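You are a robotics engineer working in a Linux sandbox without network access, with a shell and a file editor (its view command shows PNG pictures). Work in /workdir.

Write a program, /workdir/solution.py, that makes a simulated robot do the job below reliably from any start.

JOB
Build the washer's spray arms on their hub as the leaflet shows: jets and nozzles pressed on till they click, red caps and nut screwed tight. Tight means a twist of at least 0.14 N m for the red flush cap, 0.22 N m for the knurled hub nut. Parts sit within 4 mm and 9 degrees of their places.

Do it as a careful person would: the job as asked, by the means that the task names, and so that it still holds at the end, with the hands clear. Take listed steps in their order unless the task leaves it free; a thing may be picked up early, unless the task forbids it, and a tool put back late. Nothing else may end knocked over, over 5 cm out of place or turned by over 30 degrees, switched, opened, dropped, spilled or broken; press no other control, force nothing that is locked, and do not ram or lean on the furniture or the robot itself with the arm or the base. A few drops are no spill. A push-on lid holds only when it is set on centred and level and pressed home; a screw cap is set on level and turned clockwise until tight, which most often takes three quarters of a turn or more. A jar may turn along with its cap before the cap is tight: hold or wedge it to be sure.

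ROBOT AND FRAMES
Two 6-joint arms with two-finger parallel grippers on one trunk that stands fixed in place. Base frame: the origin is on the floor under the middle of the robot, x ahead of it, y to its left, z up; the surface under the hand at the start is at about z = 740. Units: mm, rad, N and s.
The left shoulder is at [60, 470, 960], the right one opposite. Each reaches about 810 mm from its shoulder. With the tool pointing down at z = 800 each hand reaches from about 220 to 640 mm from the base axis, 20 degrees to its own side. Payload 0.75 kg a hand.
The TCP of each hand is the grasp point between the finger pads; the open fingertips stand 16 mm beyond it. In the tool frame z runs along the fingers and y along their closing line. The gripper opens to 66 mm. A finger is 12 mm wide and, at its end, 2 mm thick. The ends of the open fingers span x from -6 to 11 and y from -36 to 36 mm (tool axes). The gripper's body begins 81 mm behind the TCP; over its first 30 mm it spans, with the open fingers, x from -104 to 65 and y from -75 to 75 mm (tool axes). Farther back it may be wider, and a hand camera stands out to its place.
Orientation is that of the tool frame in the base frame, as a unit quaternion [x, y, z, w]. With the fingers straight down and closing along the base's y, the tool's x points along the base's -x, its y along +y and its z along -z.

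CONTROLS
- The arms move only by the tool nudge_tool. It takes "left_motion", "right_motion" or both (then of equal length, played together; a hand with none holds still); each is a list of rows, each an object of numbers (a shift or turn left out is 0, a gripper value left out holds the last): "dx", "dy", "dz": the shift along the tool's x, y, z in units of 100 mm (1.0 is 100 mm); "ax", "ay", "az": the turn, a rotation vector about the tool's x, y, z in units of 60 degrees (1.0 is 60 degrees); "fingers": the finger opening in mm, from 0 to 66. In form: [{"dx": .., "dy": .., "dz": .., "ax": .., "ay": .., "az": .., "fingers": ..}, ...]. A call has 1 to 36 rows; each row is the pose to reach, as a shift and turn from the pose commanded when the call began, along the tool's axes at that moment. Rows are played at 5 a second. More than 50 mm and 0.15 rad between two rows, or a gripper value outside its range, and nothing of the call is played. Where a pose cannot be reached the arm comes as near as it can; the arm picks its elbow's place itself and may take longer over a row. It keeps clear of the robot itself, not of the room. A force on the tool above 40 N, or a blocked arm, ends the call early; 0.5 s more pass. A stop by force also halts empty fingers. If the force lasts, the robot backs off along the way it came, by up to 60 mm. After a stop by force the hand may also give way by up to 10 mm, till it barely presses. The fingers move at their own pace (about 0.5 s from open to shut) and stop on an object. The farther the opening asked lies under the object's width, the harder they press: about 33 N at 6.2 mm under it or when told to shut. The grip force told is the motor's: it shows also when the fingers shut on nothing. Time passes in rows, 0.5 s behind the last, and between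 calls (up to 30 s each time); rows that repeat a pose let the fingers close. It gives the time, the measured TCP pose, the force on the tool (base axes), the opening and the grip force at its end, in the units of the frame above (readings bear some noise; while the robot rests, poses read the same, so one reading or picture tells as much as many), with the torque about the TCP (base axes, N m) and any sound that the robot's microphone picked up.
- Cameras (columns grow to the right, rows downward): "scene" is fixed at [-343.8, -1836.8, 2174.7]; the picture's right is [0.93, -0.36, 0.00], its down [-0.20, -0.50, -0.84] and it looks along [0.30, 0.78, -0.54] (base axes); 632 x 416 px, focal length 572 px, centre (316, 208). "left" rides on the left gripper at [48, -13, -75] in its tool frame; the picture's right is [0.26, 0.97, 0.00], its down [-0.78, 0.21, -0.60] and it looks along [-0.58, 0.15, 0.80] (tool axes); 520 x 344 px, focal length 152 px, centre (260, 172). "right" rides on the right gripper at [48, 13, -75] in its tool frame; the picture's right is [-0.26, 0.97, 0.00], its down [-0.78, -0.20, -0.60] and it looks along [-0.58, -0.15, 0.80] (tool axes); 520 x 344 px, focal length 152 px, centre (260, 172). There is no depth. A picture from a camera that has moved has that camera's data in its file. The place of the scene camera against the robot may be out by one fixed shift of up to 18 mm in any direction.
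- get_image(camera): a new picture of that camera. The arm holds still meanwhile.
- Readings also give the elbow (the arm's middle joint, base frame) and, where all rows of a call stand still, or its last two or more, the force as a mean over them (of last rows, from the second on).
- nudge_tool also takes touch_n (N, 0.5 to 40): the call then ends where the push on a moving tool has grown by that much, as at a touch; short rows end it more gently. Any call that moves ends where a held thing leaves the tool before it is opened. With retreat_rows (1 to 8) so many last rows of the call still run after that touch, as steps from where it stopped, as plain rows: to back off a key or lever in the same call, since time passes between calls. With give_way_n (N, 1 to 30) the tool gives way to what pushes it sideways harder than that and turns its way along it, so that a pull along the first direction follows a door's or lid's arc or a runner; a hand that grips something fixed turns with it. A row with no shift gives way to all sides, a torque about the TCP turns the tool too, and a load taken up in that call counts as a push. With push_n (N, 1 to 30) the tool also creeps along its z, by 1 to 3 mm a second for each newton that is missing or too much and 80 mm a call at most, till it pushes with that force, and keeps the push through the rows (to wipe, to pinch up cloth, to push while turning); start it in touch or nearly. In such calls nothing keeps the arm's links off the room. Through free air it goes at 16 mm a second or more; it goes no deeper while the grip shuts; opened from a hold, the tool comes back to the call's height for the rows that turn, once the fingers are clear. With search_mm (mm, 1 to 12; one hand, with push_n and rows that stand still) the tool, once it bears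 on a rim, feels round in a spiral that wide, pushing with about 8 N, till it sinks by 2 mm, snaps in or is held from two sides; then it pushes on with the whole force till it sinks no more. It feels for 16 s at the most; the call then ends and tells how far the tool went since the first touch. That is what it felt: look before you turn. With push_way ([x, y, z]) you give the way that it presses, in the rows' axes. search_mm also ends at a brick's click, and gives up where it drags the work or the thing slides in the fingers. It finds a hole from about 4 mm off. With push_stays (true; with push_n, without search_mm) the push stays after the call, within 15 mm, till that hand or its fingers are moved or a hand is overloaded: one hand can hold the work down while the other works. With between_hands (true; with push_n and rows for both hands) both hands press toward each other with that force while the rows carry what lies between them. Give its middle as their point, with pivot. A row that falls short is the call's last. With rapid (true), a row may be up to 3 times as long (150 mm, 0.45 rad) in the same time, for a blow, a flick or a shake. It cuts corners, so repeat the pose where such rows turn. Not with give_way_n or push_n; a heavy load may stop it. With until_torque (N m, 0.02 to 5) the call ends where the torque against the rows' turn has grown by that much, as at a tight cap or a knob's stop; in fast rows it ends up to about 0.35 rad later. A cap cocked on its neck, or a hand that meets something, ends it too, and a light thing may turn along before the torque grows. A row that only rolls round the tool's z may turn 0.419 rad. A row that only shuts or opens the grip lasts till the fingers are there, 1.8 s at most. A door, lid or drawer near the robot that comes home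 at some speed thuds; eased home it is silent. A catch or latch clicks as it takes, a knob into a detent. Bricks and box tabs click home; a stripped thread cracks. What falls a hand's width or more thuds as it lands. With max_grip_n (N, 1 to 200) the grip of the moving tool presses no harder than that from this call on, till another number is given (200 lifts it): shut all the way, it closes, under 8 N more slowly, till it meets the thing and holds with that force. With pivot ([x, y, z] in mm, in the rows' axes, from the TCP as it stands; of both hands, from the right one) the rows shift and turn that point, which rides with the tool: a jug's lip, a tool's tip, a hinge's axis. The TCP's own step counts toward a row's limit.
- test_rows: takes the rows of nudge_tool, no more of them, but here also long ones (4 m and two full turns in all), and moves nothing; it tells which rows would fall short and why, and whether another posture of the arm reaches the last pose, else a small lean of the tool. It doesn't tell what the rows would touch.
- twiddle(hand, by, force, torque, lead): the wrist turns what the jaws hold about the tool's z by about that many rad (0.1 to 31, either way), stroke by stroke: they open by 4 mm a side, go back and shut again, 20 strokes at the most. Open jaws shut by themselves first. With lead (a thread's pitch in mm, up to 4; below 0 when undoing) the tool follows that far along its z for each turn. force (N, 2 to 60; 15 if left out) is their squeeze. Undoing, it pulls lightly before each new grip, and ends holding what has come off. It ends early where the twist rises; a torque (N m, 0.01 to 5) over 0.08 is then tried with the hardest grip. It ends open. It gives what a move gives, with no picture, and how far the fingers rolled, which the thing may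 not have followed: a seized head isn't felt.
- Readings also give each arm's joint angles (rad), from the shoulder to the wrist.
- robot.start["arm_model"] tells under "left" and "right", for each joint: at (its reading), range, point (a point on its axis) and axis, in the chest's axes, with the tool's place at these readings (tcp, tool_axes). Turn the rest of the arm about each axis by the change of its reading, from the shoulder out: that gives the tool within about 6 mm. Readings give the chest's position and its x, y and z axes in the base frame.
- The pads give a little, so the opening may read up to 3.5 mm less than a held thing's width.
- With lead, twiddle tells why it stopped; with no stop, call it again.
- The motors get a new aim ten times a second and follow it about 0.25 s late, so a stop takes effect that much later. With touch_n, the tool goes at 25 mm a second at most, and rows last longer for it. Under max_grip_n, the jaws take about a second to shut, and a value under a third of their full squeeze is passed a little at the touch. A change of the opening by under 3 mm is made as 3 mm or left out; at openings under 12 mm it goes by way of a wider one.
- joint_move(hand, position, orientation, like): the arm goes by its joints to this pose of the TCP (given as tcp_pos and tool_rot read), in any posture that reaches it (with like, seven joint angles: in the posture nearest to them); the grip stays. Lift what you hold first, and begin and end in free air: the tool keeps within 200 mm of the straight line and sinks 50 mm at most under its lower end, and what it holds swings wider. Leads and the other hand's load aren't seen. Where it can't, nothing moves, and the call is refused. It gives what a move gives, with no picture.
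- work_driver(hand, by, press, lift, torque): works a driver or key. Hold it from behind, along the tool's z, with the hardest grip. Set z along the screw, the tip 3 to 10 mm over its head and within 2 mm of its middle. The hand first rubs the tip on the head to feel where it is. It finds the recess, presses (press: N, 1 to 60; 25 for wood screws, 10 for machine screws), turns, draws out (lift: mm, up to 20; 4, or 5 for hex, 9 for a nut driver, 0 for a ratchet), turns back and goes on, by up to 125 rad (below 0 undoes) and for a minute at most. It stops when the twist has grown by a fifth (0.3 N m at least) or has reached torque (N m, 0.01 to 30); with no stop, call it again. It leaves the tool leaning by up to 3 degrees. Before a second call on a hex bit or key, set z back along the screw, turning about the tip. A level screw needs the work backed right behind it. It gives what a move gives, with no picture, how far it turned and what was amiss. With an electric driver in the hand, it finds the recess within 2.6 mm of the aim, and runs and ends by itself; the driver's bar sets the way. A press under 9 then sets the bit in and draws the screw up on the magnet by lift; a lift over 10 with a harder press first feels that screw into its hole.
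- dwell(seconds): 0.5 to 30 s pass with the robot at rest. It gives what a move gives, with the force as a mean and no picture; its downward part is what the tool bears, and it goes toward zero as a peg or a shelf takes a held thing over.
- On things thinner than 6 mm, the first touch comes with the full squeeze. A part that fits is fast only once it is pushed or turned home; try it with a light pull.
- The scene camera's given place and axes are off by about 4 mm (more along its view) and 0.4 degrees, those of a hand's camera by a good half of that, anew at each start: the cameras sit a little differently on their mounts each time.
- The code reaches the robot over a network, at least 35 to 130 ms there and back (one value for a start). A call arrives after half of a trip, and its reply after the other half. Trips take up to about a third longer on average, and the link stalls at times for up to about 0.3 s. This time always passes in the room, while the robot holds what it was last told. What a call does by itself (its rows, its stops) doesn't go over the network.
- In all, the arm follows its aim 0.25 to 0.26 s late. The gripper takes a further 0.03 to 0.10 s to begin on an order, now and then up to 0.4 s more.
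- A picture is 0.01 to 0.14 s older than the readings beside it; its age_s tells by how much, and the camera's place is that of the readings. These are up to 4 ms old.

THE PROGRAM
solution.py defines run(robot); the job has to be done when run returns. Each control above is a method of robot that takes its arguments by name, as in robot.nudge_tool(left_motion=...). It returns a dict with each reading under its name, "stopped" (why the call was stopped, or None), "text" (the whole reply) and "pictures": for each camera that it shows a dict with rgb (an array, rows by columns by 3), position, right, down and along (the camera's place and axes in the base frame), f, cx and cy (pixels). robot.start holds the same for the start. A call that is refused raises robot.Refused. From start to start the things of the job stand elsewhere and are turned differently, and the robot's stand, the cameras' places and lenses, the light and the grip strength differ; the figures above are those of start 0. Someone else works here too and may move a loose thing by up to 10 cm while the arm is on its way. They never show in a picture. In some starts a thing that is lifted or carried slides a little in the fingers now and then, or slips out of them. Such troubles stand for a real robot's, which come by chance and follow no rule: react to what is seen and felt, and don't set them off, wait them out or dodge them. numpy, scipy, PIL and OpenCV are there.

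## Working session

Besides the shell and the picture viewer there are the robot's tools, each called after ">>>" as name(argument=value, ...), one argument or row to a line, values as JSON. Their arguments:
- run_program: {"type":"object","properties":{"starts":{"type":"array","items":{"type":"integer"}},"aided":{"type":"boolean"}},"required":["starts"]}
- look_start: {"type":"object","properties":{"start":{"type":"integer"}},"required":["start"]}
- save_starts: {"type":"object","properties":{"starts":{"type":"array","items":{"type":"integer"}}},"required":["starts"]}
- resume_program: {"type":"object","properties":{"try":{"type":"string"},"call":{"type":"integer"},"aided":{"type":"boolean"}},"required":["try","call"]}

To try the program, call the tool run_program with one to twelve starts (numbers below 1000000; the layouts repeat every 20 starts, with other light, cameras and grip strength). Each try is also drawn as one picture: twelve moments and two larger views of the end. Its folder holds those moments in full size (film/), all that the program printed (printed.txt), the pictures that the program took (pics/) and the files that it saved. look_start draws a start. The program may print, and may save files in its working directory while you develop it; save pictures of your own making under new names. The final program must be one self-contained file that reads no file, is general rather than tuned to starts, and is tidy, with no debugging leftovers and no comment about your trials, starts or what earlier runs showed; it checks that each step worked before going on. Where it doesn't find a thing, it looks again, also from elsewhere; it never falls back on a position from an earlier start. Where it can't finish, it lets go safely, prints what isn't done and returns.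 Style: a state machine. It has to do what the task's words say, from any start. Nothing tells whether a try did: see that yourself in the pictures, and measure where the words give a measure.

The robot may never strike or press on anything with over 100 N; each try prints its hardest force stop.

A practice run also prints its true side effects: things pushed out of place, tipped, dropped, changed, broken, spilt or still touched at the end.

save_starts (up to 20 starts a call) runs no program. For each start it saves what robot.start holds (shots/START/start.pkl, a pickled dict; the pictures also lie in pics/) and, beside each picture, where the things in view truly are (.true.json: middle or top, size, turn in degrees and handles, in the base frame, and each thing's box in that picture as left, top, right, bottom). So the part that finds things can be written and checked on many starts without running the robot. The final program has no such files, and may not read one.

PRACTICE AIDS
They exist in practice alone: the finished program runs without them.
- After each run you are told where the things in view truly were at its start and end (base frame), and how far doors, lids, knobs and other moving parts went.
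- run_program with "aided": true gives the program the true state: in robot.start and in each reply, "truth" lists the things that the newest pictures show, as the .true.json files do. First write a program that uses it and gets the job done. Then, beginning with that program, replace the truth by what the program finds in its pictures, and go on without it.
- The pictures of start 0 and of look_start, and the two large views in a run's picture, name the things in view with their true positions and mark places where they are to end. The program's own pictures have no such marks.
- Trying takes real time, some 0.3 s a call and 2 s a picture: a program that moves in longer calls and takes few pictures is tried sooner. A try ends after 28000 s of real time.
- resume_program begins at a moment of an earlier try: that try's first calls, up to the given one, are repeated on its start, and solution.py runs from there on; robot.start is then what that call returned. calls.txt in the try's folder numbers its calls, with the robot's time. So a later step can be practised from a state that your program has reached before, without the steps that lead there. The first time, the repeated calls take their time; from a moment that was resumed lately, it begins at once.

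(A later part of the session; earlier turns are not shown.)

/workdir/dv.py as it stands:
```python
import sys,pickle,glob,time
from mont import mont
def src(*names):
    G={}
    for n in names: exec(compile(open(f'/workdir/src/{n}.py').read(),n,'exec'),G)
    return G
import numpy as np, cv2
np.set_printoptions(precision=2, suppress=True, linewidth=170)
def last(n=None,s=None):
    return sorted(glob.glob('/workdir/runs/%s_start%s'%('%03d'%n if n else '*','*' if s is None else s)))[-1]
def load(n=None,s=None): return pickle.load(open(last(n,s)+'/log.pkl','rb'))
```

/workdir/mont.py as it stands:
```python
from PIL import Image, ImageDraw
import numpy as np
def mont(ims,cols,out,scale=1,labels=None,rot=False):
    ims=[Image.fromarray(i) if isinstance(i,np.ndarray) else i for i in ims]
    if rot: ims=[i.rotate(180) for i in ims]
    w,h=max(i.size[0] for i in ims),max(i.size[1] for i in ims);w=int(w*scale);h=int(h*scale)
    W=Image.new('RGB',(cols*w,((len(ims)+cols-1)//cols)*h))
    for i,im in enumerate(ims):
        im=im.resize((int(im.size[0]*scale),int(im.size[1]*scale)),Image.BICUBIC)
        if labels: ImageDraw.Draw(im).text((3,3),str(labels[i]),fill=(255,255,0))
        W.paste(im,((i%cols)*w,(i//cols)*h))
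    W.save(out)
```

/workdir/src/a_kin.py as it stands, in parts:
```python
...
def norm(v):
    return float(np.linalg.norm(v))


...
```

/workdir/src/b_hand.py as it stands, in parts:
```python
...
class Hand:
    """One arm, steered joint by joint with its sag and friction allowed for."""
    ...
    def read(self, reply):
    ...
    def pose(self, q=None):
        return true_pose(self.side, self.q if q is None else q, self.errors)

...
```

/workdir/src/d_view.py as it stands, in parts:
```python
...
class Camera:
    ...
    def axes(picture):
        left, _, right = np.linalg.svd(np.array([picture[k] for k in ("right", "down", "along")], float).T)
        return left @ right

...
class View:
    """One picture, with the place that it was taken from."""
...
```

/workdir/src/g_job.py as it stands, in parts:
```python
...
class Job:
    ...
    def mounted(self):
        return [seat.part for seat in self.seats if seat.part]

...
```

```bash
cd /workdir && cat > src/x_rec.py <<'EOF'


# ---- development only
import pickle, time, traceback, copy
np.set_printoptions(precision=2, suppress=True, linewidth=170)
LOG = []
class Recorder:
    def __init__(s, robot):
        s.r = robot; s.start = robot.start; s.Refused = robot.Refused; LOG.append(('start', {}, robot.start))
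    def __getattr__(s, name):
        def call(**kw):
            try: rep = getattr(s.r, name)(**kw)
            except s.r.Refused as e:
                LOG.append((name, kw, str(e))); raise
            keep = dict(rep)
            if name == 'get_image':
                keep['pictures'] = {k: dict(v, rgb=cv2.imencode('.jpg', v['rgb'], [cv2.IMWRITE_JPEG_QUALITY, 97, cv2.IMWRITE_JPEG_SAMPLING_FACTOR, cv2.IMWRITE_JPEG_SAMPLING_FACTOR_444])[1]) for k, v in rep['pictures'].items()}
            else: keep['pictures'] = {}
            keep['text'] = keep['text'][-400:] if keep.get('stopped') or keep.get('heard') else ''
            LOG.append((name, kw, keep)); return rep
        return call
NOTES = []
def note(tag, **kw): NOTES.append((len(LOG) - 1, tag, kw))
def _th(t): return None if t is None else (t.kind.name, t.p.copy(), t.R.copy(), t.match)
def _snap(J):
    return dict(hand=J.hand.name, seat=J.seats.index(J.seat), part=_th(J.part), place=_th(getattr(J, 'place', None)), hub=_th(J.hub),
                hold=J.hold and (J.hold.p.copy(), J.hold.R.copy(), J.hold.tilt), pose=J.hand.pose(), goal=J.hand.goal,
                loose=[_th(t) for t in J.loose], mounted=[_th(t) for t in J.mounted()],
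                move=J.move and J.move.hold and (J.move.cost, J.move.hold.hand.name, J.move.hold.tilt, J.move.pick_heading, _th(J.move.place), J.move.place_heading),
                cal={h.name: (h.errors.copy(), J.cameras[h].mount_error.copy(), J.cameras[h].white.copy(), h.bias.copy(), h.friction.copy()) for h in J.hands})
def _wrap(name):
    f = getattr(Job, name)
    @functools.wraps(f)
    def g(J, *a, **k):
        note('>' + name, args=[x for x in a if isinstance(x, (int, float))], **_snap(J))
        try: r = f(J, *a, **k)
        except Exception as e:
            note('!' + name, error=repr(e), **_snap(J)); raise
        note('<' + name, **_snap(J)); return r
    setattr(Job, name, g)
for _n in list(vars(Job)):
    if callable(vars(Job)[_n]) and not isinstance(vars(Job)[_n], staticmethod) and _n not in ('__init__', 'run', 'carrier', 'straight_place', 'mounted', 'obstacles', 'held_at', 'shoot', 'free_places', 'go', 'use', 'carry'): _wrap(_n)
_adjust = adjust
def adjust(views, things, *a, **k):
    before = [_th(t) for t in things]; _adjust(views, things, *a, **k)
    if len(views) < 6: note('adjust', before=before, after=[_th(t) for t in things], views=[(v.index, v.position.copy(), v.axes.copy(), v.wobble.copy()) for v in views])
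_vinit = View.__init__
def _vi(v, *a):
    v.index = len(LOG) - 1; _vinit(v, *a)
View.__init__ = _vi
_drive = Hand.drive
def _dr(h, path, *a, **k):
    try: _drive(h, path, *a, **k)
    finally: note('drive', hand=h.name, goal=h.goal, pose=h.pose(), push=k.get('push'), force=h.force, torque=h.torque, opening=h.opening, heard=h.heard[-60:])
Hand.drive = _dr
_run = run
def run(robot):
    try: _run(Recorder(robot))
    finally: pickle.dump((LOG, NOTES), open('log.pkl', 'wb'))
EOF
cat > mk.sh <<'EOF'
#!/bin/sh
cd /workdir
cat src/a_kin.py src/b_hand.py src/c_parts.py src/d_view.py src/e_survey.py src/f_plan.py src/g_job.py > solution.py
[ "$1" = final ] || cat src/x_rec.py >> solution.py
python3 -c "import ast;ast.parse(open('solution.py').read())" && wc -l solution.py
EOF
chmod +x mk.sh && ./mk.sh && python3 -c "
exec(open('solution.py').read())"; df -h /workdir | tail -1; du -sh runs
```

```text
1510 solution.py
/dev/vda        252G  2.3G   79G   3% /
636M	runs
```

>>> run_program(
  starts=[0,1,3,5],
  aided=true,
)

```text
start 0: the program ran to its end; ended at 263 s after 152 calls; force stops 0; side effects: none; picture: runs/022_start0/film.png
truly, at the start (base frame, mm): grey wash arm middle [501.0, 338.0, 756.0], turned 1.0 degrees; black rinse arm middle [430.0, -178.0, 752.0], turned 0.0 degrees; green spacer middle [437.0, -243.0, 753.0], turned -52.0 degrees; white thrust ring middle [555.0, 261.0, 744.0], turned 20.0 degrees; white thrust ring middle [629.0, 213.0, 744.0], turned 131.0 degrees; blue jet middle [385.0, 593.0, 749.0], turned 18.0 degrees; blue jet middle [502.0, 415.0, 749.0], turned 17.0 degrees; blue jet middle [695.0, 466.0, 749.0], turned -66.0 degrees; blue jet middle [390.0, 462.0, 749.0], turned -26.0 degrees; red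 flush cap middle [331.0, 469.0, 748.0], turned -65.0 degrees; red flush cap middle [604.0, 432.0, 748.0], turned -29.0 degrees; yellow nozzle middle [425.0, -129.0, 748.0], turned 18.0 degrees; yellow nozzle middle [321.0, -24.0, 748.0], turned 177.0 degrees; yellow nozzle middle [548.0, -225.0, 748.0], turned -10.0 degrees; yellow nozzle middle [323.0, 143.0, 748.0], turned 46.0 degrees; yellow nozzle middle [372.0, 148.0, 748.0], turned -154.0 degrees
truly, at the end (base frame, mm): grey wash arm middle [470.0, 100.0, 795.0], turned -89.0 degrees; black rinse arm middle [430.0, -178.0, 752.0], turned 0.0 degrees; green spacer middle [437.0, -243.0, 753.0], turned -52.0 degrees; white thrust ring middle [555.0, 261.0, 744.0], turned 20.0 degrees; blue jet middle [469.0, 150.0, 813.0], turned -102.0 degrees; yellow nozzle middle [425.0, -129.0, 748.0], turned 18.0 degrees; yellow nozzle middle [321.0, -24.0, 748.0], turned 177.0 degrees; yellow nozzle middle [323.0, 143.0, 748.0], turned 46.0 degrees; yellow nozzle middle [372.0, 148.0, 748.0], turned -154.0 degrees; knurled hub nut middle [412.0, -69.0, 748.0], turned 130.0 degrees; red clip middle [400.0, -515.0, 752.0], turned -90.0 degrees; blue stacking post middle [470.0, -520.0, 775.0], turned -90.0 degrees; green divider middle [465.0, -586.0, 776.0], turned 0.0 degrees; divider stand middle [465.0, -640.0, 753.0], turned -90.0 degrees; blue stacking post middle [540.0, -520.0, 775.0], turned -90.0 degrees
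blue jet: it did not click
Not done: blue jet, blue jet, blue jet, blue jet, red cap, red cap, green spacer, rinse arm, yellow nozzle, yellow nozzle, yellow nozzle, yellow nozzle, yellow nozzle, yellow nozzle, white ring, hub nut

start 1: the program ran to its end; ended at 122 s after 60 calls; force stops 0; side effects: none; picture: runs/022_start1/film.png
truly, at the start (base frame, mm): grey wash arm middle [437.0, 307.0, 756.0], turned -1.0 degrees; black rinse arm middle [460.0, -231.0, 752.0], turned -14.0 degrees; green spacer middle [306.0, -10.0, 753.0], turned 120.0 degrees; white thrust ring middle [601.0, -19.0, 744.0], turned -166.0 degrees; white thrust ring middle [269.0, 162.0, 744.0], turned 145.0 degrees; blue jet middle [522.0, 157.0, 749.0], turned -106.0 degrees; blue jet middle [365.0, 196.0, 749.0], turned -1.0 degrees; blue jet middle [360.0, 399.0, 749.0], turned -67.0 degrees; blue jet middle [302.0, 429.0, 749.0], turned 138.0 degrees; red flush cap middle [603.0, 376.0, 748.0], turned -114.0 degrees; red flush cap middle [406.0, 506.0, 748.0], turned -67.0 degrees; yellow nozzle middle [285.0, -174.0, 748.0], turned -11.0 degrees; yellow nozzle middle [405.0, -342.0, 748.0], turned 163.0 degrees; yellow nozzle middle [290.0, -429.0, 748.0], turned 55.0 degrees; yellow nozzle middle [437.0, 146.0, 748.0], turned 141.0 degrees; knurled hub nut middle [307.0, 94.0, 748.0], turned -5.0 degrees
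truly, at the end (base frame, mm): grey wash arm middle [437.0, 307.0, 756.0], turned -1.0 degrees; black rinse arm middle [460.0, -231.0, 752.0], turned -14.0 degrees; green spacer middle [306.0, -10.0, 753.0], turned 120.0 degrees; white thrust ring middle [601.0, -19.0, 744.0], turned -166.0 degrees; white thrust ring middle [269.0, 162.0, 744.0], turned 145.0 degrees; blue jet middle [522.0, 157.0, 749.0], turned -106.0 degrees; blue jet middle [365.0, 196.0, 749.0], turned -1.0 degrees; blue jet middle [360.0, 399.0, 749.0], turned -67.0 degrees; blue jet middle [302.0, 429.0, 749.0], turned 138.0 degrees; red flush cap middle [603.0, 376.0, 748.0], turned -114.0 degrees; red flush cap middle [406.0, 506.0, 748.0], turned -67.0 degrees; yellow nozzle middle [285.0, -174.0, 748.0], turned -11.0 degrees; yellow nozzle middle [405.0, -342.0, 748.0], turned 163.0 degrees; yellow nozzle middle [290.0, -429.0, 748.0], turned 55.0 degrees; yellow nozzle middle [437.0, 146.0, 748.0], turned 141.0 degrees; yellow nozzle middle [511.0, 45.0, 748.0], turned -99.0 degrees
white ring: the hub was seen too seldom
Not done: white ring, wash arm, blue jet, blue jet, blue jet, blue jet, red cap, red cap, green spacer, rinse arm, yellow nozzle, yellow nozzle, yellow nozzle, yellow nozzle, yellow nozzle, yellow nozzle, white ring, hub nut

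start 3: the program ran to its end; ended at 332 s after 194 calls; force stops 0; side effects: none; picture: runs/022_start3/film.png
truly, at the start (base frame, mm): grey wash arm middle [531.0, 257.0, 756.0], turned -6.0 degrees; black rinse arm middle [456.0, -233.0, 752.0], turned 178.0 degrees; green spacer middle [400.0, -137.0, 753.0], turned -148.0 degrees; white thrust ring middle [659.0, -65.0, 744.0], turned 34.0 degrees; white thrust ring middle [448.0, 141.0, 744.0], turned 172.0 degrees; blue jet middle [611.0, 113.0, 749.0], turned 3.0 degrees; blue jet middle [541.0, 112.0, 749.0], turned 164.0 degrees; blue jet middle [552.0, 54.0, 749.0], turned 141.0 degrees; blue jet middle [412.0, 371.0, 749.0], turned 19.0 degrees; red flush cap middle [609.0, 40.0, 748.0], turned -111.0 degrees; red flush cap middle [322.0, 263.0, 748.0], turned 34.0 degrees; yellow nozzle middle [455.0, -289.0, 748.0], turned -41.0 degrees; yellow nozzle middle [449.0, -334.0, 748.0], turned -159.0 degrees; yellow nozzle middle [641.0, -405.0, 748.0], turned -75.0 degrees; yellow nozzle middle [331.0, -397.0, 748.0], turned 35.0 degrees; yellow nozzle middle [526.0, -166.0, 748.0], turned 116.0 degrees
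truly, at the end (base frame, mm): grey wash arm middle [470.0, 0.0, 795.0], turned -93.0 degrees; black rinse arm middle [456.0, -233.0, 752.0], turned 178.0 degrees; green spacer middle [400.0, -137.0, 753.0], turned -148.0 degrees; white thrust ring middle [659.0, -65.0, 744.0], turned 34.0 degrees; blue jet middle [467.0, -50.0, 813.0], turned -46.0 degrees; red flush cap middle [609.0, 40.0, 748.0], turned -111.0 degrees; red flush cap middle [322.0, 263.0, 748.0], turned 34.0 degrees; yellow nozzle middle [641.0, -405.0, 748.0], turned -75.0 degrees; yellow nozzle middle [331.0, -397.0, 748.0], turned 35.0 degrees; yellow nozzle middle [360.0, -43.0, 748.0], turned 113.0 degrees; knurled hub nut middle [573.0, -45.0, 748.0], turned 75.0 degrees; red clip middle [400.0, -615.0, 752.0], turned -90.0 degrees; blue stacking post middle [470.0, -620.0, 775.0], turned -90.0 degrees; green divider middle [465.0, -686.0, 776.0], turned 0.0 degrees; blue stacking post middle [540.0, -620.0, 775.0], turned -90.0 degrees; divider stand middle [465.0, -740.0, 753.0], turned -90.0 degrees
blue jet: the left hand cannot reach [466. -52. 824.]
Not done: blue jet, blue jet, blue jet, red cap, red cap, green spacer, rinse arm, yellow nozzle, yellow nozzle, yellow nozzle, yellow nozzle, yellow nozzle, yellow nozzle, white ring, hub nut

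start 5: the program ran to its end; ended at 499 s after 303 calls; force stops 0; side effects: none; picture: runs/022_start5/film.png
truly, at the start (base frame, mm): grey wash arm middle [490.0, 195.0, 756.0], turned 0.0 degrees; black rinse arm middle [466.0, -279.0, 752.0], turned -1.0 degrees; green spacer middle [573.0, -32.0, 753.0], turned -82.0 degrees; white thrust ring middle [362.0, -36.0, 744.0], turned -151.0 degrees; white thrust ring middle [409.0, 343.0, 744.0], turned 110.0 degrees; blue jet middle [375.0, 76.0, 749.0], turned 155.0 degrees; blue jet middle [331.0, 307.0, 749.0], turned 96.0 degrees; blue jet middle [304.0, 61.0, 749.0], turned -26.0 degrees; red flush cap middle [360.0, 29.0, 748.0], turned -79.0 degrees; red flush cap middle [587.0, 297.0, 748.0], turned -148.0 degrees; yellow nozzle middle [654.0, -52.0, 748.0], turned -88.0 degrees; yellow nozzle middle [514.0, -388.0, 748.0], turned 106.0 degrees; yellow nozzle middle [557.0, -137.0, 748.0], turned -61.0 degrees; yellow nozzle middle [332.0, -341.0, 748.0], turned -55.0 degrees; yellow nozzle middle [614.0, -396.0, 748.0], turned -127.0 degrees; yellow nozzle middle [341.0, -155.0, 748.0], turned -108.0 degrees
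truly, at the end (base frame, mm): grey wash arm middle [470.0, -50.0, 795.0], turned -90.0 degrees; black rinse arm middle [466.0, -279.0, 752.0], turned -1.0 degrees; green spacer middle [573.0, -32.0, 753.0], turned -82.0 degrees; blue jet middle [471.0, -100.0, 812.0], turned 138.0 degrees; blue jet middle [470.0, 0.0, 812.0], turned 92.0 degrees; blue jet middle [471.0, -145.0, 813.0], turned 71.0 degrees; blue jet middle [470.0, 45.0, 812.0], turned -27.0 degrees; red flush cap middle [360.0, 29.0, 748.0], turned -79.0 degrees; red flush cap middle [587.0, 297.0, 748.0], turned -148.0 degrees; yellow nozzle middle [654.0, -52.0, 748.0], turned -88.0 degrees; yellow nozzle middle [514.0, -388.0, 748.0], turned 106.0 degrees; yellow nozzle middle [557.0, -137.0, 748.0], turned -61.0 degrees; yellow nozzle middle [332.0, -341.0, 748.0], turned -55.0 degrees; yellow nozzle middle [614.0, -396.0, 748.0], turned -127.0 degrees; yellow nozzle middle [341.0, -155.0, 748.0], turned -108.0 degrees; knurled hub nut middle [415.0, -171.0, 748.0], turned 171.0 degrees
blue jet: the left hand cannot reach [ 466. -141.  822.]
Not done: blue jet, red cap, red cap, green spacer, rinse arm, yellow nozzle, yellow nozzle, yellow nozzle, yellow nozzle, yellow nozzle, yellow nozzle, white ring, hub nut
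```

```bash
cd /workdir && cat > tr.py <<'EOF'
# trace: tr.py run start [from_call to_call] [-d drives] [-a adjusts]
from dv import *
from scipy.spatial.transform import Rotation as Rot
a=[x for x in sys.argv[1:] if not x.startswith('-')]; fl=''.join(x for x in sys.argv[1:] if x.startswith('-'))
L,N=load(int(a[0]),int(a[1])); lo=int(a[2]) if len(a)>2 else 0; hi=int(a[3]) if len(a)>3 else 10**9
def tm(i):
    while not isinstance(L[i][2],dict) or 'time_s' not in L[i][2]: i-=1
    return L[i][2]['time_s']
f=lambda v,n=1:'['+' '.join('%.*f'%(n,x) for x in v)+']'
rv=lambda R:f(np.degrees(Rot.from_matrix(R).as_rotvec()))
hold=None
TOP='survey choose fetch put_down line_up slide_on press start_thread tighten search recover finish inspect'.split()
for i,tag,k in N:
    if 'hold' in k: hold=k['hold']
    if not lo<=i<=hi: continue
    if tag=='drive':
        if 'd' in fl:
            p,R=k['pose']; g,Rg=k['goal']
            print('   %d drive'%i,k['hand'][0],'at',f(p+(R@hold[0] if hold else 0)),'miss',f(p-g),rv(R@Rg.T),'F',f(k['force'],0),'T',f(k['torque'],2),'op %.1f'%k['opening'],'' if k['push'] is None else 'push %.0f'%np.linalg.norm(k['push']),L[i][2].get('heard','') if isinstance(L[i][2],dict) else L[i][2])
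    elif tag=='adjust':
        if 'a' in fl:
            for b,c in zip(k['before'],k['after']): print('   %d adj'%i,c[0],f(c[1]),'moved',f(c[1]-b[1]),rv(c[2]@b[2].T),'m %.2f'%c[3])
    elif tag[0]=='!': print(i,'%.0fs'%tm(i),tag,k['error'][:150])
    elif tag[0]=='>' and (tag[1:] in TOP or 's' in fl):
        if tag=='>choose' and 's' not in fl: continue
        m=k['move']
        print(i,'%.0fs'%tm(i),tag,k['args'] and f(k['args']) or '',k['hand'][0],'seat',k['seat'],*([k['part'][0],f(k['part'][1]),'cost %.1f %s tilt %.0f pick %.0f place'%(m[0],m[1],np.degrees(m[2]),np.degrees(m[3])),f(m[4][1]),'%.0f'%np.degrees(m[5])] if tag=='>fetch' else []))
    elif tag=='<look_at_load' and 'a' in fl: print('   %d hold'%i,f(k['hold'][0]),rv(k['hold'][1]))
EOF
python3 tr.py 22 0 55 -da
```

```text
   56 drive l at [310.3 479.6 962.1] miss [0.3 -0.4 2.1] [-0.1 -0.4 0.2] F [5 1 1] T [0.05 -0.02 -0.03] op 66.0  
   58 drive l at [299.7 280.8 948.3] miss [-0.3 0.8 -1.7] [0.1 0.2 0.2] F [-4 3 -1] T [0.02 -0.09 0.05] op 66.0  
   59 adj hub [470.5 80.0 740.0] moved [0.0 0.0 0.0] [-0.0 0.0 -0.0] m 0.94
   59 adj hub [470.5 80.0 740.0] moved [0.0 0.0 0.0] [-0.0 0.0 -0.0] m 0.99
   59 adj hub [470.5 80.0 740.0] moved [0.0 0.0 -0.0] [-0.0 0.0 -0.0] m 0.93
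   59 adj hub [470.5 80.0 740.0] moved [-0.0 0.0 0.0] [-0.0 0.0 0.0] m 0.88
   59 adj hub [470.5 80.0 740.0] moved [0.0 0.0 -0.0] [-0.0 0.0 -0.0] m 0.89
   59 adj hub [470.5 80.0 740.0] moved [0.0 0.0 -0.0] [0.0 -0.0 -0.0] m 1.00
   59 adj hub [470.5 80.0 740.0] moved [0.0 0.0 -0.0] [0.0 -0.0 -0.0] m 0.96
   59 adj hub [470.5 80.0 740.0] moved [0.0 0.0 0.0] [0.0 -0.0 -0.0] m 0.99
59 117s >fetch  l seat 0 white ring [630.9 213.0 740.0] cost 4.6 left tilt 24 pick -24 place [473.7 99.7 770.0] -42
   60 drive l at [631.1 213.0 827.0] miss [1.5 -0.5 2.8] [-0.1 -0.2 -0.2] F [-9 4 1] T [0.01 0.08 0.06] op 56.0  
   61 adj white ring [631.0 213.3 739.7] moved [0.1 0.3 -0.3] [0.0 0.0 -0.0] m 0.95
   62 drive l at [629.9 214.1 783.2] miss [0.1 0.3 0.4] [-0.1 -0.2 0.2] F [1 -0 2] T [0.03 0.09 0.06] op 56.0  
   63 adj white ring [631.4 213.7 738.7] moved [-0.3 0.3 -1.0] [-0.0 -0.0 -0.0] m 0.95
   64 drive l at [630.3 214.0 764.2] miss [0.1 -0.2 0.4] [0.1 0.1 0.2] F [-9 5 2] T [0.00 0.08 0.03] op 56.0  
   65 drive l at [630.5 213.9 759.7] miss [0.3 -0.3 0.9] [-0.1 -0.3 0.1] F [2 -1 2] T [0.04 0.08 0.00] op 56.0  
   67 drive l at [630.9 213.7 759.3] miss [0.2 -0.2 0.1] [0.0 -0.1 -0.1] F [1 -1 0] T [0.07 0.10 0.05] op 38.5  
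   68 drive l at [629.6 214.8 768.5] miss [-1.1 0.9 -5.7] [0.4 0.4 -0.2] F [8 -4 -4] T [-0.05 -0.05 -0.01] op 38.5  
68 140s >line_up  l seat 0
   69 drive l at [471.7 96.7 910.7] miss [-2.1 -2.9 -0.3] [-0.4 -0.2 -0.3] F [7 -6 -1] T [-0.06 -0.01 -0.02] op 38.5  
   70 adj white ring [472.9 94.8 909.1] moved [1.7 -1.5 -1.9] [-0.4 0.4 -0.0] m 0.93
   70 hold [6.6 0.0 21.7] [-0.2 -155.9 -0.7]
   70 adj hub [473.3 99.9 740.0] moved [-0.4 0.2 -0.0] [-0.0 0.0 0.0] m 0.94
   71 drive l at [472.6 98.7 885.0] miss [-0.7 -1.1 2.0] [-0.2 -0.1 -0.2] F [1 -1 2] T [0.03 0.09 -0.01] op 38.5  
   72 adj white ring [472.8 98.1 884.6] moved [0.7 -0.4 -0.7] [-0.5 -0.6 -0.0] m 0.99
   72 hold [6.1 0.2 22.6] [-0.1 -156.7 -0.7]
   72 adj hub [473.4 100.0 740.0] moved [-0.3 0.3 0.0] [-0.0 0.0 0.0] m 0.92
72 144s >slide_on  l seat 0
   73 drive l at [474.3 100.4 859.1] miss [0.8 0.3 0.1] [0.0 -0.2 -0.0] F [-1 -1 1] T [0.00 -0.05 -0.02] op 38.5  
   74 drive l at [473.4 100.8 858.3] miss [0.0 0.7 -0.8] [0.1 0.1 0.1] F [-0 -0 2] T [0.02 -0.07 -0.04] op 38.5  
   75 drive l at [472.9 101.2 857.7] miss [-0.3 1.0 -1.3] [0.4 0.5 0.2] F [-6 6 -0] T [-0.04 -0.03 -0.06] op 38.5  
   76 drive l at [474.6 100.0 859.7] miss [1.1 0.0 0.7] [-0.1 -0.1 0.2] F [8 -6 -1] T [0.03 0.06 -0.01] op 38.5  
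   77 drive l at [474.5 100.1 859.7] miss [1.0 0.1 0.7] [-0.1 -0.1 0.2] F [6 -6 -1] T [0.02 0.07 0.02] op 38.5  
   78 drive l at [474.3 100.3 847.4] miss [0.8 0.3 1.4] [-0.1 -0.2 0.1] F [-1 1 3] T [0.00 0.02 -0.07] op 38.5  
   79 drive l at [475.6 99.3 837.7] miss [1.9 -0.6 4.3] [-0.3 -0.5 0.1] F [2 -2 3] T [-0.02 0.03 -0.02] op 38.5  
   80 drive l at [475.7 99.4 828.0] miss [2.1 -0.5 4.3] [-0.3 -0.5 0.1] F [2 -2 3] T [-0.04 0.02 0.00] op 38.5  
   81 drive l at [475.7 99.4 818.5] miss [2.1 -0.5 4.4] [-0.3 -0.5 0.1] F [3 -2 2] T [-0.01 0.05 -0.07] op 38.5  
   82 drive l at [475.6 99.4 809.2] miss [2.0 -0.5 4.7] [-0.3 -0.5 0.1] F [2 -2 3] T [-0.03 0.02 -0.01] op 38.5  
   83 drive l at [475.6 99.4 799.0] miss [2.0 -0.5 3.7] [-0.1 -0.4 0.1] F [2 -1 3] T [0.01 0.07 -0.04] op 38.5  
   84 drive l at [475.7 99.4 788.4] miss [2.1 -0.5 3.3] [-0.1 -0.4 0.1] F [2 -2 4] T [0.00 0.09 -0.06] op 38.5  
   85 drive l at [475.9 99.6 777.6] miss [2.2 -0.4 3.2] [-0.1 -0.4 0.1] F [2 -2 2] T [0.05 0.08 -0.04] op 38.5  
   86 drive l at [475.6 99.7 771.5] miss [2.1 -0.4 2.9] [-0.1 -0.4 0.1] F [2 -1 2] T [0.04 0.04 0.00] op 38.5  
   87 drive l at [475.5 99.4 770.8] miss [-0.1 -0.3 -0.7] [-0.0 -0.1 -0.3] F [1 -1 -2] T [-0.11 -0.07 -0.03] op 38.5  
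   89 drive l at [474.3 99.9 791.7] miss [-1.3 0.2 -0.8] [0.0 0.2 -0.3] F [-1 -0 -4] T [-0.01 -0.07 0.03] op 56.5  
   90 adj white ring [472.0 100.8 770.6] moved [-1.7 1.0 0.6] [-0.0 -0.0 -0.0] m 0.72
90 168s >fetch  l seat 1 wash arm [503.4 337.6 740.0] cost 0.6 left tilt 0 pick 1 place [473.7 99.7 779.0] 270
   91 drive l at [506.7 336.8 851.0] miss [-0.2 -0.8 1.0] [0.2 -0.0 -0.3] F [1 -0 2] T [0.02 0.00 -0.03] op 66.0  
   92 adj wash arm [504.0 337.7 739.3] moved [-0.1 0.1 -0.7] [0.0 -0.0 -0.0] m 1.00
   93 drive l at [507.2 336.7 809.6] miss [-0.3 -1.0 1.3] [0.1 -0.1 -0.3] F [1 -0 2] T [-0.01 0.06 -0.06] op 66.0  
   94 adj wash arm [504.0 337.8 738.5] moved [-0.0 0.1 -0.7] [0.0 -0.0 -0.0] m 1.00
   95 drive l at [507.3 337.7 765.3] miss [-0.2 -0.1 -0.2] [0.1 0.0 -0.1] F [2 -0 2] T [-0.01 0.07 -0.03] op 66.0  
   96 drive l at [507.3 337.9 760.6] miss [-0.2 0.1 0.1] [0.1 0.0 -0.1] F [1 0 2] T [-0.04 0.06 -0.03] op 66.0  
   98 drive l at [507.3 338.0 760.4] miss [-0.0 0.0 -0.1] [0.0 0.0 0.0] F [-2 -0 -0] T [0.10 -0.26 -0.11] op 51.4  
   99 drive l at [506.0 337.5 772.9] miss [-1.2 -0.5 -2.7] [-0.1 0.3 -0.1] F [2 -0 -5] T [0.01 -0.06 0.02] op 51.4  
99 182s >line_up  l seat 1
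   100 drive l at [471.7 99.7 909.2] miss [-1.8 -0.1 -1.8] [0.3 0.2 0.3] F [-10 9 -4] T [-0.10 0.02 0.03] op 51.4  
   101 adj wash arm [470.6 98.7 908.6] moved [-0.1 -0.4 -0.7] [-0.5 0.6 -0.1] m 0.90
   101 hold [2.8 -0.1 22.7] [-0.2 179.5 1.0]
   101 adj hub [473.7 99.7 740.0] moved [0.0 0.0 0.0] [0.0 0.0 0.0] m 0.00
   102 drive l at [475.2 99.8 884.7] miss [1.5 0.2 1.7] [-0.2 -0.1 -0.0] F [9 -8 -1] T [0.00 0.11 -0.06] op 51.4  
   103 adj wash arm [474.2 99.5 884.6] moved [0.0 0.1 0.0] [0.2 0.0 0.1] m 0.90
   103 hold [2.9 -0.0 22.7] [-0.1 179.7 1.0]
   103 adj hub [473.3 99.7 740.0] moved [-0.4 0.0 0.0] [0.0 0.0 0.0] m 1.00
103 188s >slide_on  l seat 1
   104 drive l at [474.9 100.8 859.8] miss [1.5 1.0 0.7] [0.2 -0.3 0.3] F [2 -1 0] T [0.07 0.00 -0.10] op 51.4  
   105 drive l at [471.4 101.8 854.0] miss [-1.7 1.9 -5.1] [0.3 0.5 0.3] F [-7 6 -3] T [-0.12 -0.04 0.05] op 51.4  
   106 drive l at [473.7 100.1 857.7] miss [0.4 0.4 -1.4] [0.0 0.0 0.2] F [-4 4 -2] T [0.09 0.03 0.04] op 51.4  
   107 drive l at [473.8 100.0 861.3] miss [0.5 0.2 2.2] [0.1 -0.0 0.1] F [-2 3 -5] T [-0.10 0.00 0.00] op 51.4  
   108 drive l at [473.7 98.2 859.8] miss [0.4 -1.4 0.8] [-0.4 -0.1 -0.0] F [10 -10 -2] T [0.06 0.04 0.07] op 51.4  
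   109 drive l at [474.0 99.8 847.8] miss [0.6 0.1 1.7] [-0.1 -0.3 -0.1] F [2 -2 1] T [0.02 0.07 0.04] op 51.4  
   110 drive l at [474.4 99.8 836.0] miss [1.0 0.1 2.3] [-0.1 -0.4 -0.1] F [1 -0 1] T [0.06 0.02 -0.01] op 51.4  
   111 drive l at [474.3 100.0 824.6] miss [0.9 0.2 2.6] [0.1 -0.3 -0.2] F [2 -0 1] T [0.03 0.09 0.01] op 51.4  
   112 drive l at [473.9 100.3 812.7] miss [0.5 0.5 2.1] [0.1 -0.4 -0.2] F [1 1 1] T [0.07 0.04 -0.05] op 51.4  
   113 drive l at [474.5 100.3 801.4] miss [1.1 0.5 2.7] [0.1 -0.4 -0.2] F [1 -1 1] T [0.08 0.06 0.01] op 51.4  
   114 drive l at [474.5 100.0 790.0] miss [1.0 0.3 2.6] [0.0 -0.4 -0.3] F [2 -1 1] T [0.09 0.04 -0.06] op 51.4  
   115 drive l at [474.3 100.1 780.0] miss [0.9 0.3 2.4] [0.1 -0.4 -0.2] F [2 -1 0] T [0.05 0.05 -0.04] op 51.4  
   116 drive l at [474.3 100.7 779.9] miss [-0.0 0.5 -0.1] [0.2 -0.0 -0.1] F [1 -1 -3] T [-0.10 -0.01 0.00] op 51.4  
   118 drive l at [474.2 100.2 824.8] miss [-0.1 0.1 -0.1] [-0.0 -0.1 -0.0] F [-1 2 -4] T [-0.02 -0.08 0.04] op 66.0  
   119 adj wash arm [473.3 100.3 778.3] moved [-0.3 0.6 -0.7] [-0.0 -0.0 -0.2] m 0.90
119 210s >fetch  l seat 2 blue jet [386.7 591.6 740.0] cost 1.4 left tilt 0 pick 20 place [473.7 149.7 803.0] -68
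   120 drive l at [392.5 593.8 835.8] miss [2.5 1.0 3.3] [0.2 -0.4 -0.2] F [6 2 -2] T [-0.07 0.02 0.02] op 35.0  
   121 adj blue jet [387.1 592.1 740.0] moved [0.3 -0.3 -0.0] [-0.0 -0.0 0.0] m 1.00
   122 drive l at [390.0 592.9 791.2] miss [-0.3 -0.4 -0.3] [-0.0 -0.1 0.0] F [0 -0 2] T [-0.05 0.02 0.01] op 35.0  
   123 adj blue jet [386.7 592.2 739.9] moved [-0.4 0.1 -0.1] [-0.0 -0.0 -0.0] m 1.00
   124 drive l at [389.4 593.7 764.3] miss [-0.6 0.3 -0.1] [0.1 -0.1 0.1] F [0 0 2] T [-0.06 0.05 -0.01] op 35.0  
   125 drive l at [389.1 593.5 759.6] miss [-0.8 0.2 0.2] [-0.1 0.4 0.0] F [-4 -2 1] T [-0.03 0.05 -0.04] op 35.0  
   127 drive l at [391.0 594.4 759.8] miss [0.4 0.2 -0.0] [0.1 -0.1 -0.0] F [0 0 -2] T [-0.04 0.01 -0.04] op 18.0  
   128 drive l at [390.6 594.1 775.4] miss [-0.0 -0.1 0.7] [-0.1 -0.1 -0.0] F [-1 1 -3] T [-0.05 -0.02 -0.01] op 18.0  
128 226s >line_up  l seat 2
   129 drive l at [474.1 148.4 856.0] miss [0.2 -1.2 2.0] [-0.4 -0.5 -0.1] F [1 -1 2] T [0.09 0.08 0.04] op 18.0  
   130 adj blue jet [473.6 146.7 856.7] moved [0.1 -0.8 0.7] [0.4 0.2 0.0] m 1.00
   130 hold [3.6 -0.2 19.2] [0.0 -179.5 0.0]
   130 adj wash arm [474.0 100.1 778.5] moved [0.3 0.4 -0.5] [-0.1 -0.1 0.0] m 0.96
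   131 drive l at [474.3 150.6 825.6] miss [0.2 0.4 0.2] [0.2 -0.2 0.0] F [1 -1 2] T [0.06 0.01 -0.05] op 18.0  
   132 adj blue jet [473.5 149.7 825.1] moved [-0.0 -0.1 -0.3] [-0.0 -0.0 -0.0] m 1.00
   132 hold [3.5 -0.3 19.5] [0.0 -179.6 0.1]
   132 adj wash arm [473.7 100.0 778.4] moved [0.1 0.3 -0.6] [-0.1 -0.2 0.1] m 0.89
132 234s >press  l seat 2
   133 drive l at [474.3 149.8 815.8] miss [0.6 -0.3 0.5] [0.0 -0.0 -0.0] F [1 -1 3] T [0.10 -0.01 0.05] op 18.0  
   134 drive l at [473.7 150.1 813.5] miss [0.1 0.1 -1.8] [-0.1 0.0 0.0] F [7 -6 -2] T [0.05 -0.06 -0.03] op 18.0  
   135 drive l at [473.3 151.4 813.8] miss [-0.3 1.3 -1.5] [0.3 0.1 -0.0] F [-0 0 -3] T [-0.07 -0.02 0.05] op 18.0  
   136 drive l at [473.6 151.4 815.2] miss [-0.0 1.3 -0.1] [0.2 0.2 -0.0] F [-1 1 -3] T [-0.05 0.00 0.03] op 18.0  
   137 drive l at [474.1 150.4 815.5] miss [0.4 0.3 0.2] [0.0 -0.0 0.0] F [5 -5 -2] T [0.07 0.06 -0.04] op 18.0  
   138 drive l at [476.2 147.4 810.2] miss [2.3 -2.5 7.0] [-0.6 -0.8 0.1] F [0 -0 8] T [0.13 0.17 -0.04] op 18.0  
   139 drive l at [475.5 147.3 810.2] miss [1.7 -2.6 2.0] [-0.4 -0.4 0.1] F [-4 3 6] T [-0.09 -0.07 0.01] op 18.0 push 3 
   140 drive l at [475.4 147.3 810.2] miss [1.7 -2.6 2.0] [-0.4 -0.3 0.1] F [-4 3 6] T [-0.04 -0.03 -0.02] op 18.0 push 3 
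   141 drive l at [475.3 147.3 810.2] miss [1.6 -2.6 2.0] [-0.4 -0.3 0.1] F [-4 3 6] T [-0.09 -0.07 0.02] op 18.0 push 3 
   142 drive l at [475.3 147.3 810.2] miss [1.6 -2.6 2.0] [-0.4 -0.3 0.1] F [-4 3 6] T [-0.03 -0.04 0.01] op 18.0 push 3 
   143 drive l at [475.3 147.5 810.1] miss [1.6 -2.5 0.4] [-0.4 -0.3 0.1] F [1 -1 9] T [0.11 0.02 0.05] op 18.0 push 7 
   144 drive l at [475.3 147.0 809.5] miss [1.6 -2.9 -0.1] [-0.5 -0.2 0.2] F [0 -0 12] T [-0.05 -0.12 0.00] op 18.0 push 11 
   145 drive l at [474.5 146.7 805.3] miss [0.9 -3.2 -3.7] [-0.4 -0.1 0.1] F [2 -2 12] T [-0.12 -0.16 0.04] op 17.9 push 15 
   146 drive l at [475.4 146.8 804.7] miss [1.7 -3.1 -0.1] [-0.4 -0.2 0.2] F [3 -2 19] T [0.06 -0.05 0.09] op 17.9 push 19 
   147 drive l at [475.4 147.1 802.4] miss [1.7 -2.8 -1.8] [-0.4 -0.2 0.2] F [2 -2 22] T [-0.14 -0.18 0.07] op 17.9 push 23 
   148 drive l at [474.5 148.8 796.1] miss [0.8 -1.6 -5.8] [0.3 -0.0 0.0] F [6 -3 24] T [-0.06 -0.01 0.08] op 17.8 push 27 
148 253s !press Setback('it did not click')
148 253s >recover  l seat 2
148 253s >finish  l seat 2
   149 drive l at [474.4 148.1 796.8] miss [-0.0 -0.6 0.7] [-0.1 0.0 0.0] F [-1 0 2] T [0.07 0.11 0.00] op 17.8  
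   151 drive l at [474.4 147.9 824.8] miss [-0.1 -0.8 -1.3] [-0.1 0.1 -0.1] F [1 -0 -3] T [-0.02 -0.04 0.00] op 34.8  
   152 drive l at [301.5 518.6 1003.6] miss [1.5 -1.4 3.6] [0.2 -0.6 -0.2] F [5 1 2] T [-0.05 -0.03 -0.04] op 34.8  
```

```bash
cd /workdir && python3 tr.py 22 5 60 | grep -v "^ " ; python3 tr.py 22 5 160 303 -d | cut -c1-150 | grep -A22 ">press" | cut -c1-150 | tail -75
```

```text
68 140s >line_up  l seat 0
72 146s >slide_on  l seat 0
88 167s >fetch  l seat 1 wash arm [488.6 197.5 740.0] cost 2.9 left tilt 35 pick 0 place [469.1 -49.1 779.0] 270
100 186s >line_up  l seat 1
104 194s >slide_on  l seat 1
172 286s >fetch  l seat 2 blue jet [302.0 61.7 740.0] cost 1.6 left tilt 12 pick -59 place [468.6 0.9 803.0] -49
176 293s >search  l seat 2
182 305s >fetch  l seat 2 blue jet [619.3 393.0 740.0] cost 1.6 left tilt 12 pick -8 place [468.6 0.9 803.0] -49
191 319s >line_up  l seat 2
195 326s >press  l seat 2
213 347s >fetch  l seat 3 blue jet [372.9 76.8 740.0] cost 1.6 right tilt 12 pick 60 place [469.3 -99.1 803.0] 42
225 374s >line_up  r seat 3
229 380s >press  r seat 3
247 401s >fetch  r seat 4 blue jet [283.7 144.4 740.0] cost 1.6 left tilt 12 pick -41 place [468.8 45.9 803.0] -46
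259 425s >line_up  l seat 4
263 432s >press  l seat 4
281 453s >fetch  l seat 5 blue jet [328.5 308.4 740.0] cost 8.6 left tilt 44 pick -31 place [469.4 -144.1 803.0] -56
291 471s >line_up  l seat 5
296 483s >press  l seat 5
298 486s !bear_down Setback('the left hand cannot reach [ 466. -141.  822.]')
298 486s !press Setback('the left hand cannot reach [ 466. -141.  822.]')
298 486s >recover  l seat 5
298 486s >finish  l seat 5
   202 drive l at [469.3 3.0 804.8] miss [1.9 0.1 0.7] [0.1 -0.0 0.4] F [5 -5 9] T [0.16 0.06 0.06] op 17.9 push 3 
   203 drive l at [469.6 2.9 804.6] miss [2.3 -0.2 1.8] [0.3 0.1 0.6] F [3 -3 11] T [0.32 0.18 0.05] op 17.9 push 3 
   204 drive l at [469.5 2.9 804.7] miss [2.1 -0.2 2.0] [0.0 -0.1 0.2] F [4 -4 10] T [0.24 0.11 0.07] op 17.9 push 3 
   205 drive l at [469.5 3.0 804.7] miss [2.1 -0.1 2.0] [-0.0 -0.1 0.2] F [3 -3 9] T [0.24 0.12 0.04] op 17.9 push 3 
   206 drive l at [468.4 3.2 804.6] miss [0.9 0.4 0.4] [-0.1 -0.1 0.1] F [-5 6 9] T [-0.13 -0.04 -0.05] op 17.9 push 7 
   207 drive l at [467.6 3.6 803.7] miss [0.3 0.7 -0.4] [0.0 0.2 0.2] F [-0 1 13] T [0.10 -0.05 0.03] op 17.9 push 11 
   208 drive l at [467.4 3.5 802.8] miss [0.1 0.3 -0.4] [0.3 0.3 0.2] F [4 -4 17] T [0.10 0.01 0.08] op 17.9 push 15 snap
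   209 drive l at [468.2 2.7 805.2] miss [0.9 -0.1 1.3] [0.2 0.1 -0.3] F [0 0 4] T [0.03 0.13 -0.14] op 17.9  
   210 drive l at [468.7 2.6 805.1] miss [-0.3 -0.2 1.3] [0.1 0.0 -0.2] F [2 -0 -2] T [-0.09 -0.14 -0.01] op 17.9  
   211 drive l at [468.7 2.9 806.5] miss [0.0 0.4 1.3] [0.1 0.1 0.0] F [-8 9 -3] T [-0.03 -0.05 0.01] op 17.9  
   213 drive l at [469.7 1.6 834.6] miss [1.1 -0.9 -0.6] [-0.1 -0.0 0.1] F [-0 -0 -3] T [-0.06 -0.05 -0.01] op 34.9  
213 347s >fetch  l seat 3 blue jet [372.9 76.8 740.0] cost 1.6 right tilt 12 pick 60 place [469.3 -99.1 803.0] 42
   215 drive l at [297.7 521.4 1001.9] miss [-2.3 1.4 1.9] [-0.0 -0.8 0.3] F [4 0 2] T [-0.01 0.10 0.08] op 34.9  
   217 drive r at [371.7 79.1 836.4] miss [-1.8 1.3 2.5] [0.3 0.1 0.2] F [-7 -12 0] T [0.03 -0.03 -0.03] op 35.0  
   219 drive r at [378.2 74.0 790.5] miss [5.2 -2.7 -2.6] [-0.5 -0.2 -0.3] F [-3 -5 2] T [-0.05 0.10 0.06] op 35.0  
   221 drive r at [373.1 76.7 769.2] miss [0.0 -0.1 2.8] [0.5 -0.3 -0.0] F [1 0 1] T [-0.12 0.00 0.03] op 35.0  
--
229 380s >press  r seat 3
   230 drive r at [463.7 -100.5 813.4] miss [-1.8 -0.4 -3.2] [-0.5 0.2 0.3] F [-4 -4 1] T [0.07 -0.09 0.07] op 17.9  
   231 drive r at [464.3 -99.7 813.7] miss [-1.3 0.3 -2.9] [-0.2 0.1 0.2] F [2 2 -2] T [-0.06 -0.03 0.06] op 17.9  
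   232 drive r at [465.9 -99.1 818.2] miss [0.3 0.8 1.6] [0.2 -0.0 -0.1] F [4 3 -3] T [-0.07 0.05 -0.02] op 17.9  
   233 drive r at [465.5 -98.9 817.0] miss [-0.1 0.9 0.5] [0.3 -0.0 -0.0] F [5 5 -2] T [0.09 -0.05 -0.06] op 17.9  
   234 drive r at [465.5 -99.1 817.0] miss [-0.1 0.7 0.5] [0.3 -0.0 -0.0] F [-3 -1 2] T [-0.06 0.14 -0.07] op 17.9  
   235 drive r at [466.6 -99.8 807.2] miss [1.0 0.2 2.6] [-0.1 -0.0 -0.1] F [-0 -1 2] T [-0.07 0.09 0.03] op 17.9  
   236 drive r at [465.9 -99.9 804.9] miss [0.3 0.1 -0.3] [-0.2 0.1 -0.1] F [-1 -1 2] T [0.05 -0.10 -0.03] op 17.9 push 3 
   237 drive r at [467.1 -99.1 802.8] miss [1.5 1.2 -0.1] [-0.2 -0.1 -0.1] F [4 4 6] T [-0.08 0.09 -0.01] op 17.9 push 3 
   238 drive r at [467.9 -98.9 802.6] miss [2.3 1.6 1.8] [-0.1 -0.2 0.1] F [2 2 8] T [-0.20 0.10 -0.07] op 17.9 push 3 
   239 drive r at [467.7 -98.9 802.6] miss [2.1 1.6 2.1] [-0.2 -0.3 0.0] F [4 2 7] T [-0.15 0.07 0.03] op 17.9 push 3 
   240 drive r at [466.1 -99.7 803.1] miss [0.5 0.5 1.0] [0.2 -0.2 0.3] F [-1 -2 6] T [0.12 -0.15 0.07] op 17.9 push 7 
   241 drive r at [466.5 -99.9 802.8] miss [0.8 0.3 0.2] [0.2 -0.2 -0.1] F [-2 -2 10] T [0.11 -0.12 0.03] op 17.9 push 11 
   242 drive r at [467.2 -99.4 801.6] miss [1.5 1.0 -0.7] [-0.2 -0.3 -0.0] F [1 -1 15] T [-0.04 0.06 -0.01] op 17.9 push 15 snap
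   243 drive r at [466.8 -99.5 804.0] miss [1.2 0.5 0.4] [-0.0 0.1 0.5] F [-5 -4 -1] T [0.06 -0.07 0.04] op 17.8  
   244 drive r at [468.2 -98.6 803.9] miss [-1.0 1.5 0.3] [-0.2 0.1 0.4] F [-8 -7 2] T [0.10 0.00 0.02] op 17.8  
   245 drive r at [468.3 -98.6 804.0] miss [0.1 0.0 0.1] [0.0 -0.0 -0.0] F [3 3 -1] T [-0.08 0.05 0.02] op 17.8  
   247 drive r at [468.6 -99.7 833.1] miss [0.4 -1.0 -0.8] [-0.4 0.0 -0.1] F [1 1 -4] T [0.09 -0.04 0.04] op 34.7  
247 401s >fetch  r seat 4 blue jet [283.7 144.4 740.0] cost 1.6 left tilt 12 pick -41 place [468.8 45.9 803.0] -46
   248 drive r at [300.1 -520.8 1002.9] miss [0.1 -0.8 2.9] [-0.1 -0.9 0.2] F [5 0 1] T [-0.08 -0.07 -0.08] op 34.7  
   249 drive l at [283.3 142.6 828.8] miss [-1.2 -1.0 -5.1] [0.6 0.4 -0.3] F [-2 5 1] T [0.09 0.06 -0.07] op 34.9  
   251 drive l at [283.4 144.3 791.2] miss [-0.9 0.7 -1.8] [0.1 0.3 -0.3] F [1 -1 3] T [0.10 0.05 -0.06] op 34.9  
   253 drive l at [284.2 144.4 766.4] miss [0.1 0.5 0.3] [-0.0 -0.2 -0.0] F [2 0 2] T [0.07 0.05 -0.04] op 34.9  
--
263 432s >press  l seat 4
   264 drive l at [468.6 46.7 816.3] miss [0.8 -0.7 0.4] [0.2 0.1 -0.3] F [0 1 2] T [0.03 0.09 -0.06] op 17.4  
   265 drive l at [468.5 47.2 814.9] miss [0.7 -0.2 -1.0] [0.1 0.1 -0.3] F [5 -5 -2] T [-0.06 -0.02 -0.07] op 17.4  
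   266 drive l at [468.1 47.6 814.2] miss [0.3 0.2 -1.7] [0.2 0.1 -0.3] F [8 -9 -2] T [0.03 0.09 -0.02] op 17.4  
   267 drive l at [467.6 48.1 814.8] miss [-0.2 0.7 -1.1] [0.2 0.1 -0.3] F [8 -8 -2] T [0.03 0.07 -0.05] op 17.4  
   268 drive l at [468.3 48.2 815.5] miss [0.3 0.9 -0.4] [-0.0 -0.3 -0.3] F [8 -8 -1] T [0.05 0.06 -0.10] op 17.4  
   269 drive l at [466.9 47.9 807.2] miss [-0.9 0.8 3.3] [-0.5 -0.2 0.2] F [0 -0 1] T [0.10 0.08 -0.01] op 17.4  
   270 drive l at [464.5 48.1 803.2] miss [-3.2 0.9 -2.0] [-0.0 0.3 0.2] F [-6 6 2] T [-0.11 -0.03 -0.04] op 17.4 push 3 
   271 drive l at [467.7 47.5 800.9] miss [-0.1 0.0 -0.3] [0.0 0.0 0.8] F [5 -5 6] T [0.12 0.08 0.06] op 17.4 push 3 
   272 drive l at [468.6 47.4 800.6] miss [0.7 -0.2 1.7] [-0.1 -0.1 0.6] F [4 -3 8] T [0.20 0.10 0.04] op 17.4 push 3 
   273 drive l at [468.6 47.4 800.6] miss [0.7 -0.3 2.0] [0.1 -0.1 0.6] F [3 -3 7] T [0.18 0.12 0.04] op 17.4 push 3 
   274 drive l at [467.4 47.7 800.4] miss [-0.4 0.3 0.4] [-0.5 -0.2 0.3] F [-4 4 8] T [-0.11 0.00 0.00] op 17.4 push 7 
   275 drive l at [467.3 47.7 800.0] miss [-0.5 0.1 0.0] [-0.0 0.1 0.3] F [-4 5 12] T [-0.02 -0.08 0.05] op 17.4 push 11 
   276 drive l at [467.8 47.9 798.7] miss [-0.0 0.3 -0.7] [0.0 0.0 0.2] F [3 -1 17] T [0.14 0.08 0.00] op 17.4 push 15 snap
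   277 drive l at [467.3 47.9 803.8] miss [-0.5 0.6 1.0] [-0.2 -0.1 0.4] F [-8 8 -0] T [0.01 -0.04 -0.07] op 17.4  
   278 drive l at [467.7 47.5 804.0] miss [-1.1 0.2 1.1] [-0.0 -0.0 0.4] F [-9 8 -0] T [-0.01 -0.03 0.02] op 17.4  
   279 drive l at [467.8 47.4 803.3] miss [0.1 -0.1 -0.7] [-0.0 -0.0 0.3] F [6 -6 -1] T [-0.01 0.11 -0.05] op 17.4  
   281 drive l at [467.9 46.4 835.9] miss [0.2 -1.0 1.9] [-0.3 -0.1 0.4] F [1 -0 -4] T [-0.06 -0.07 -0.10] op 34.4  
281 453s >fetch  l seat 5 blue jet [328.5 308.4 740.0] cost 8.6 left tilt 44 pick -31 place [469.4 -144.1 803.0] -56
   282 drive l at [322.1 310.2 832.3] miss [-2.0 -0.9 -1.7] [0.0 0.2 0.2] F [1 -1 3] T [0.03 0.13 0.03] op 34.4  
   284 drive l at [325.7 314.2 793.4] miss [1.6 2.9 0.1] [-0.3 -0.1 0.8] F [-3 1 4] T [0.09 0.12 0.06] op 34.4  
   286 drive l at [323.3 310.1 767.2] miss [0.3 -1.5 0.9] [-0.3 -0.2 -0.1] F [-2 2 5] T [0.10 0.13 -0.01] op 34.4  
   287 drive l at [324.1 312.5 761.9] miss [1.1 1.0 0.6] [-0.0 -0.0 0.5] F [-1 1 4] T [-0.06 0.14 0.03] op 34.4  
--
296 483s >press  l seat 5
   297 drive l at [468.2 -143.1 816.5] miss [-0.0 -0.1 0.7] [0.4 -0.3 -0.0] F [-1 0 2] T [0.12 0.03 -0.05] op 17.8  
   298 drive l at [467.4 -142.3 802.2] miss [-0.5 0.7 -1.6] [0.3 0.5 0.0] F [-7 8 2] T [0.08 0.09 0.04] op 17.8  
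298 486s !bear_down Setback('the left hand cannot reach [ 466. -141.  822.]')
298 486s !press Setback('the left hand cannot reach [ 466. -141.  822.]')
298 486s >recover  l seat 5
298 486s >finish  l seat 5
   299 drive l at [467.7 -142.4 802.8] miss [0.3 -0.1 0.6] [0.0 -0.1 0.0] F [1 -0 1] T [0.12 0.02 -0.03] op 17.8  
   301 drive l at [467.1 -141.8 827.3] miss [-0.2 0.3 -4.8] [0.5 0.2 0.0] F [-0 1 -3] T [-0.06 -0.06 -0.01] op 34.7  
   303 drive l at [300.1 517.4 1003.7] miss [0.1 -2.6 3.7] [0.3 -0.9 0.2] F [4 0 2] T [0.00 -0.06 0.05] op 34.7  
```

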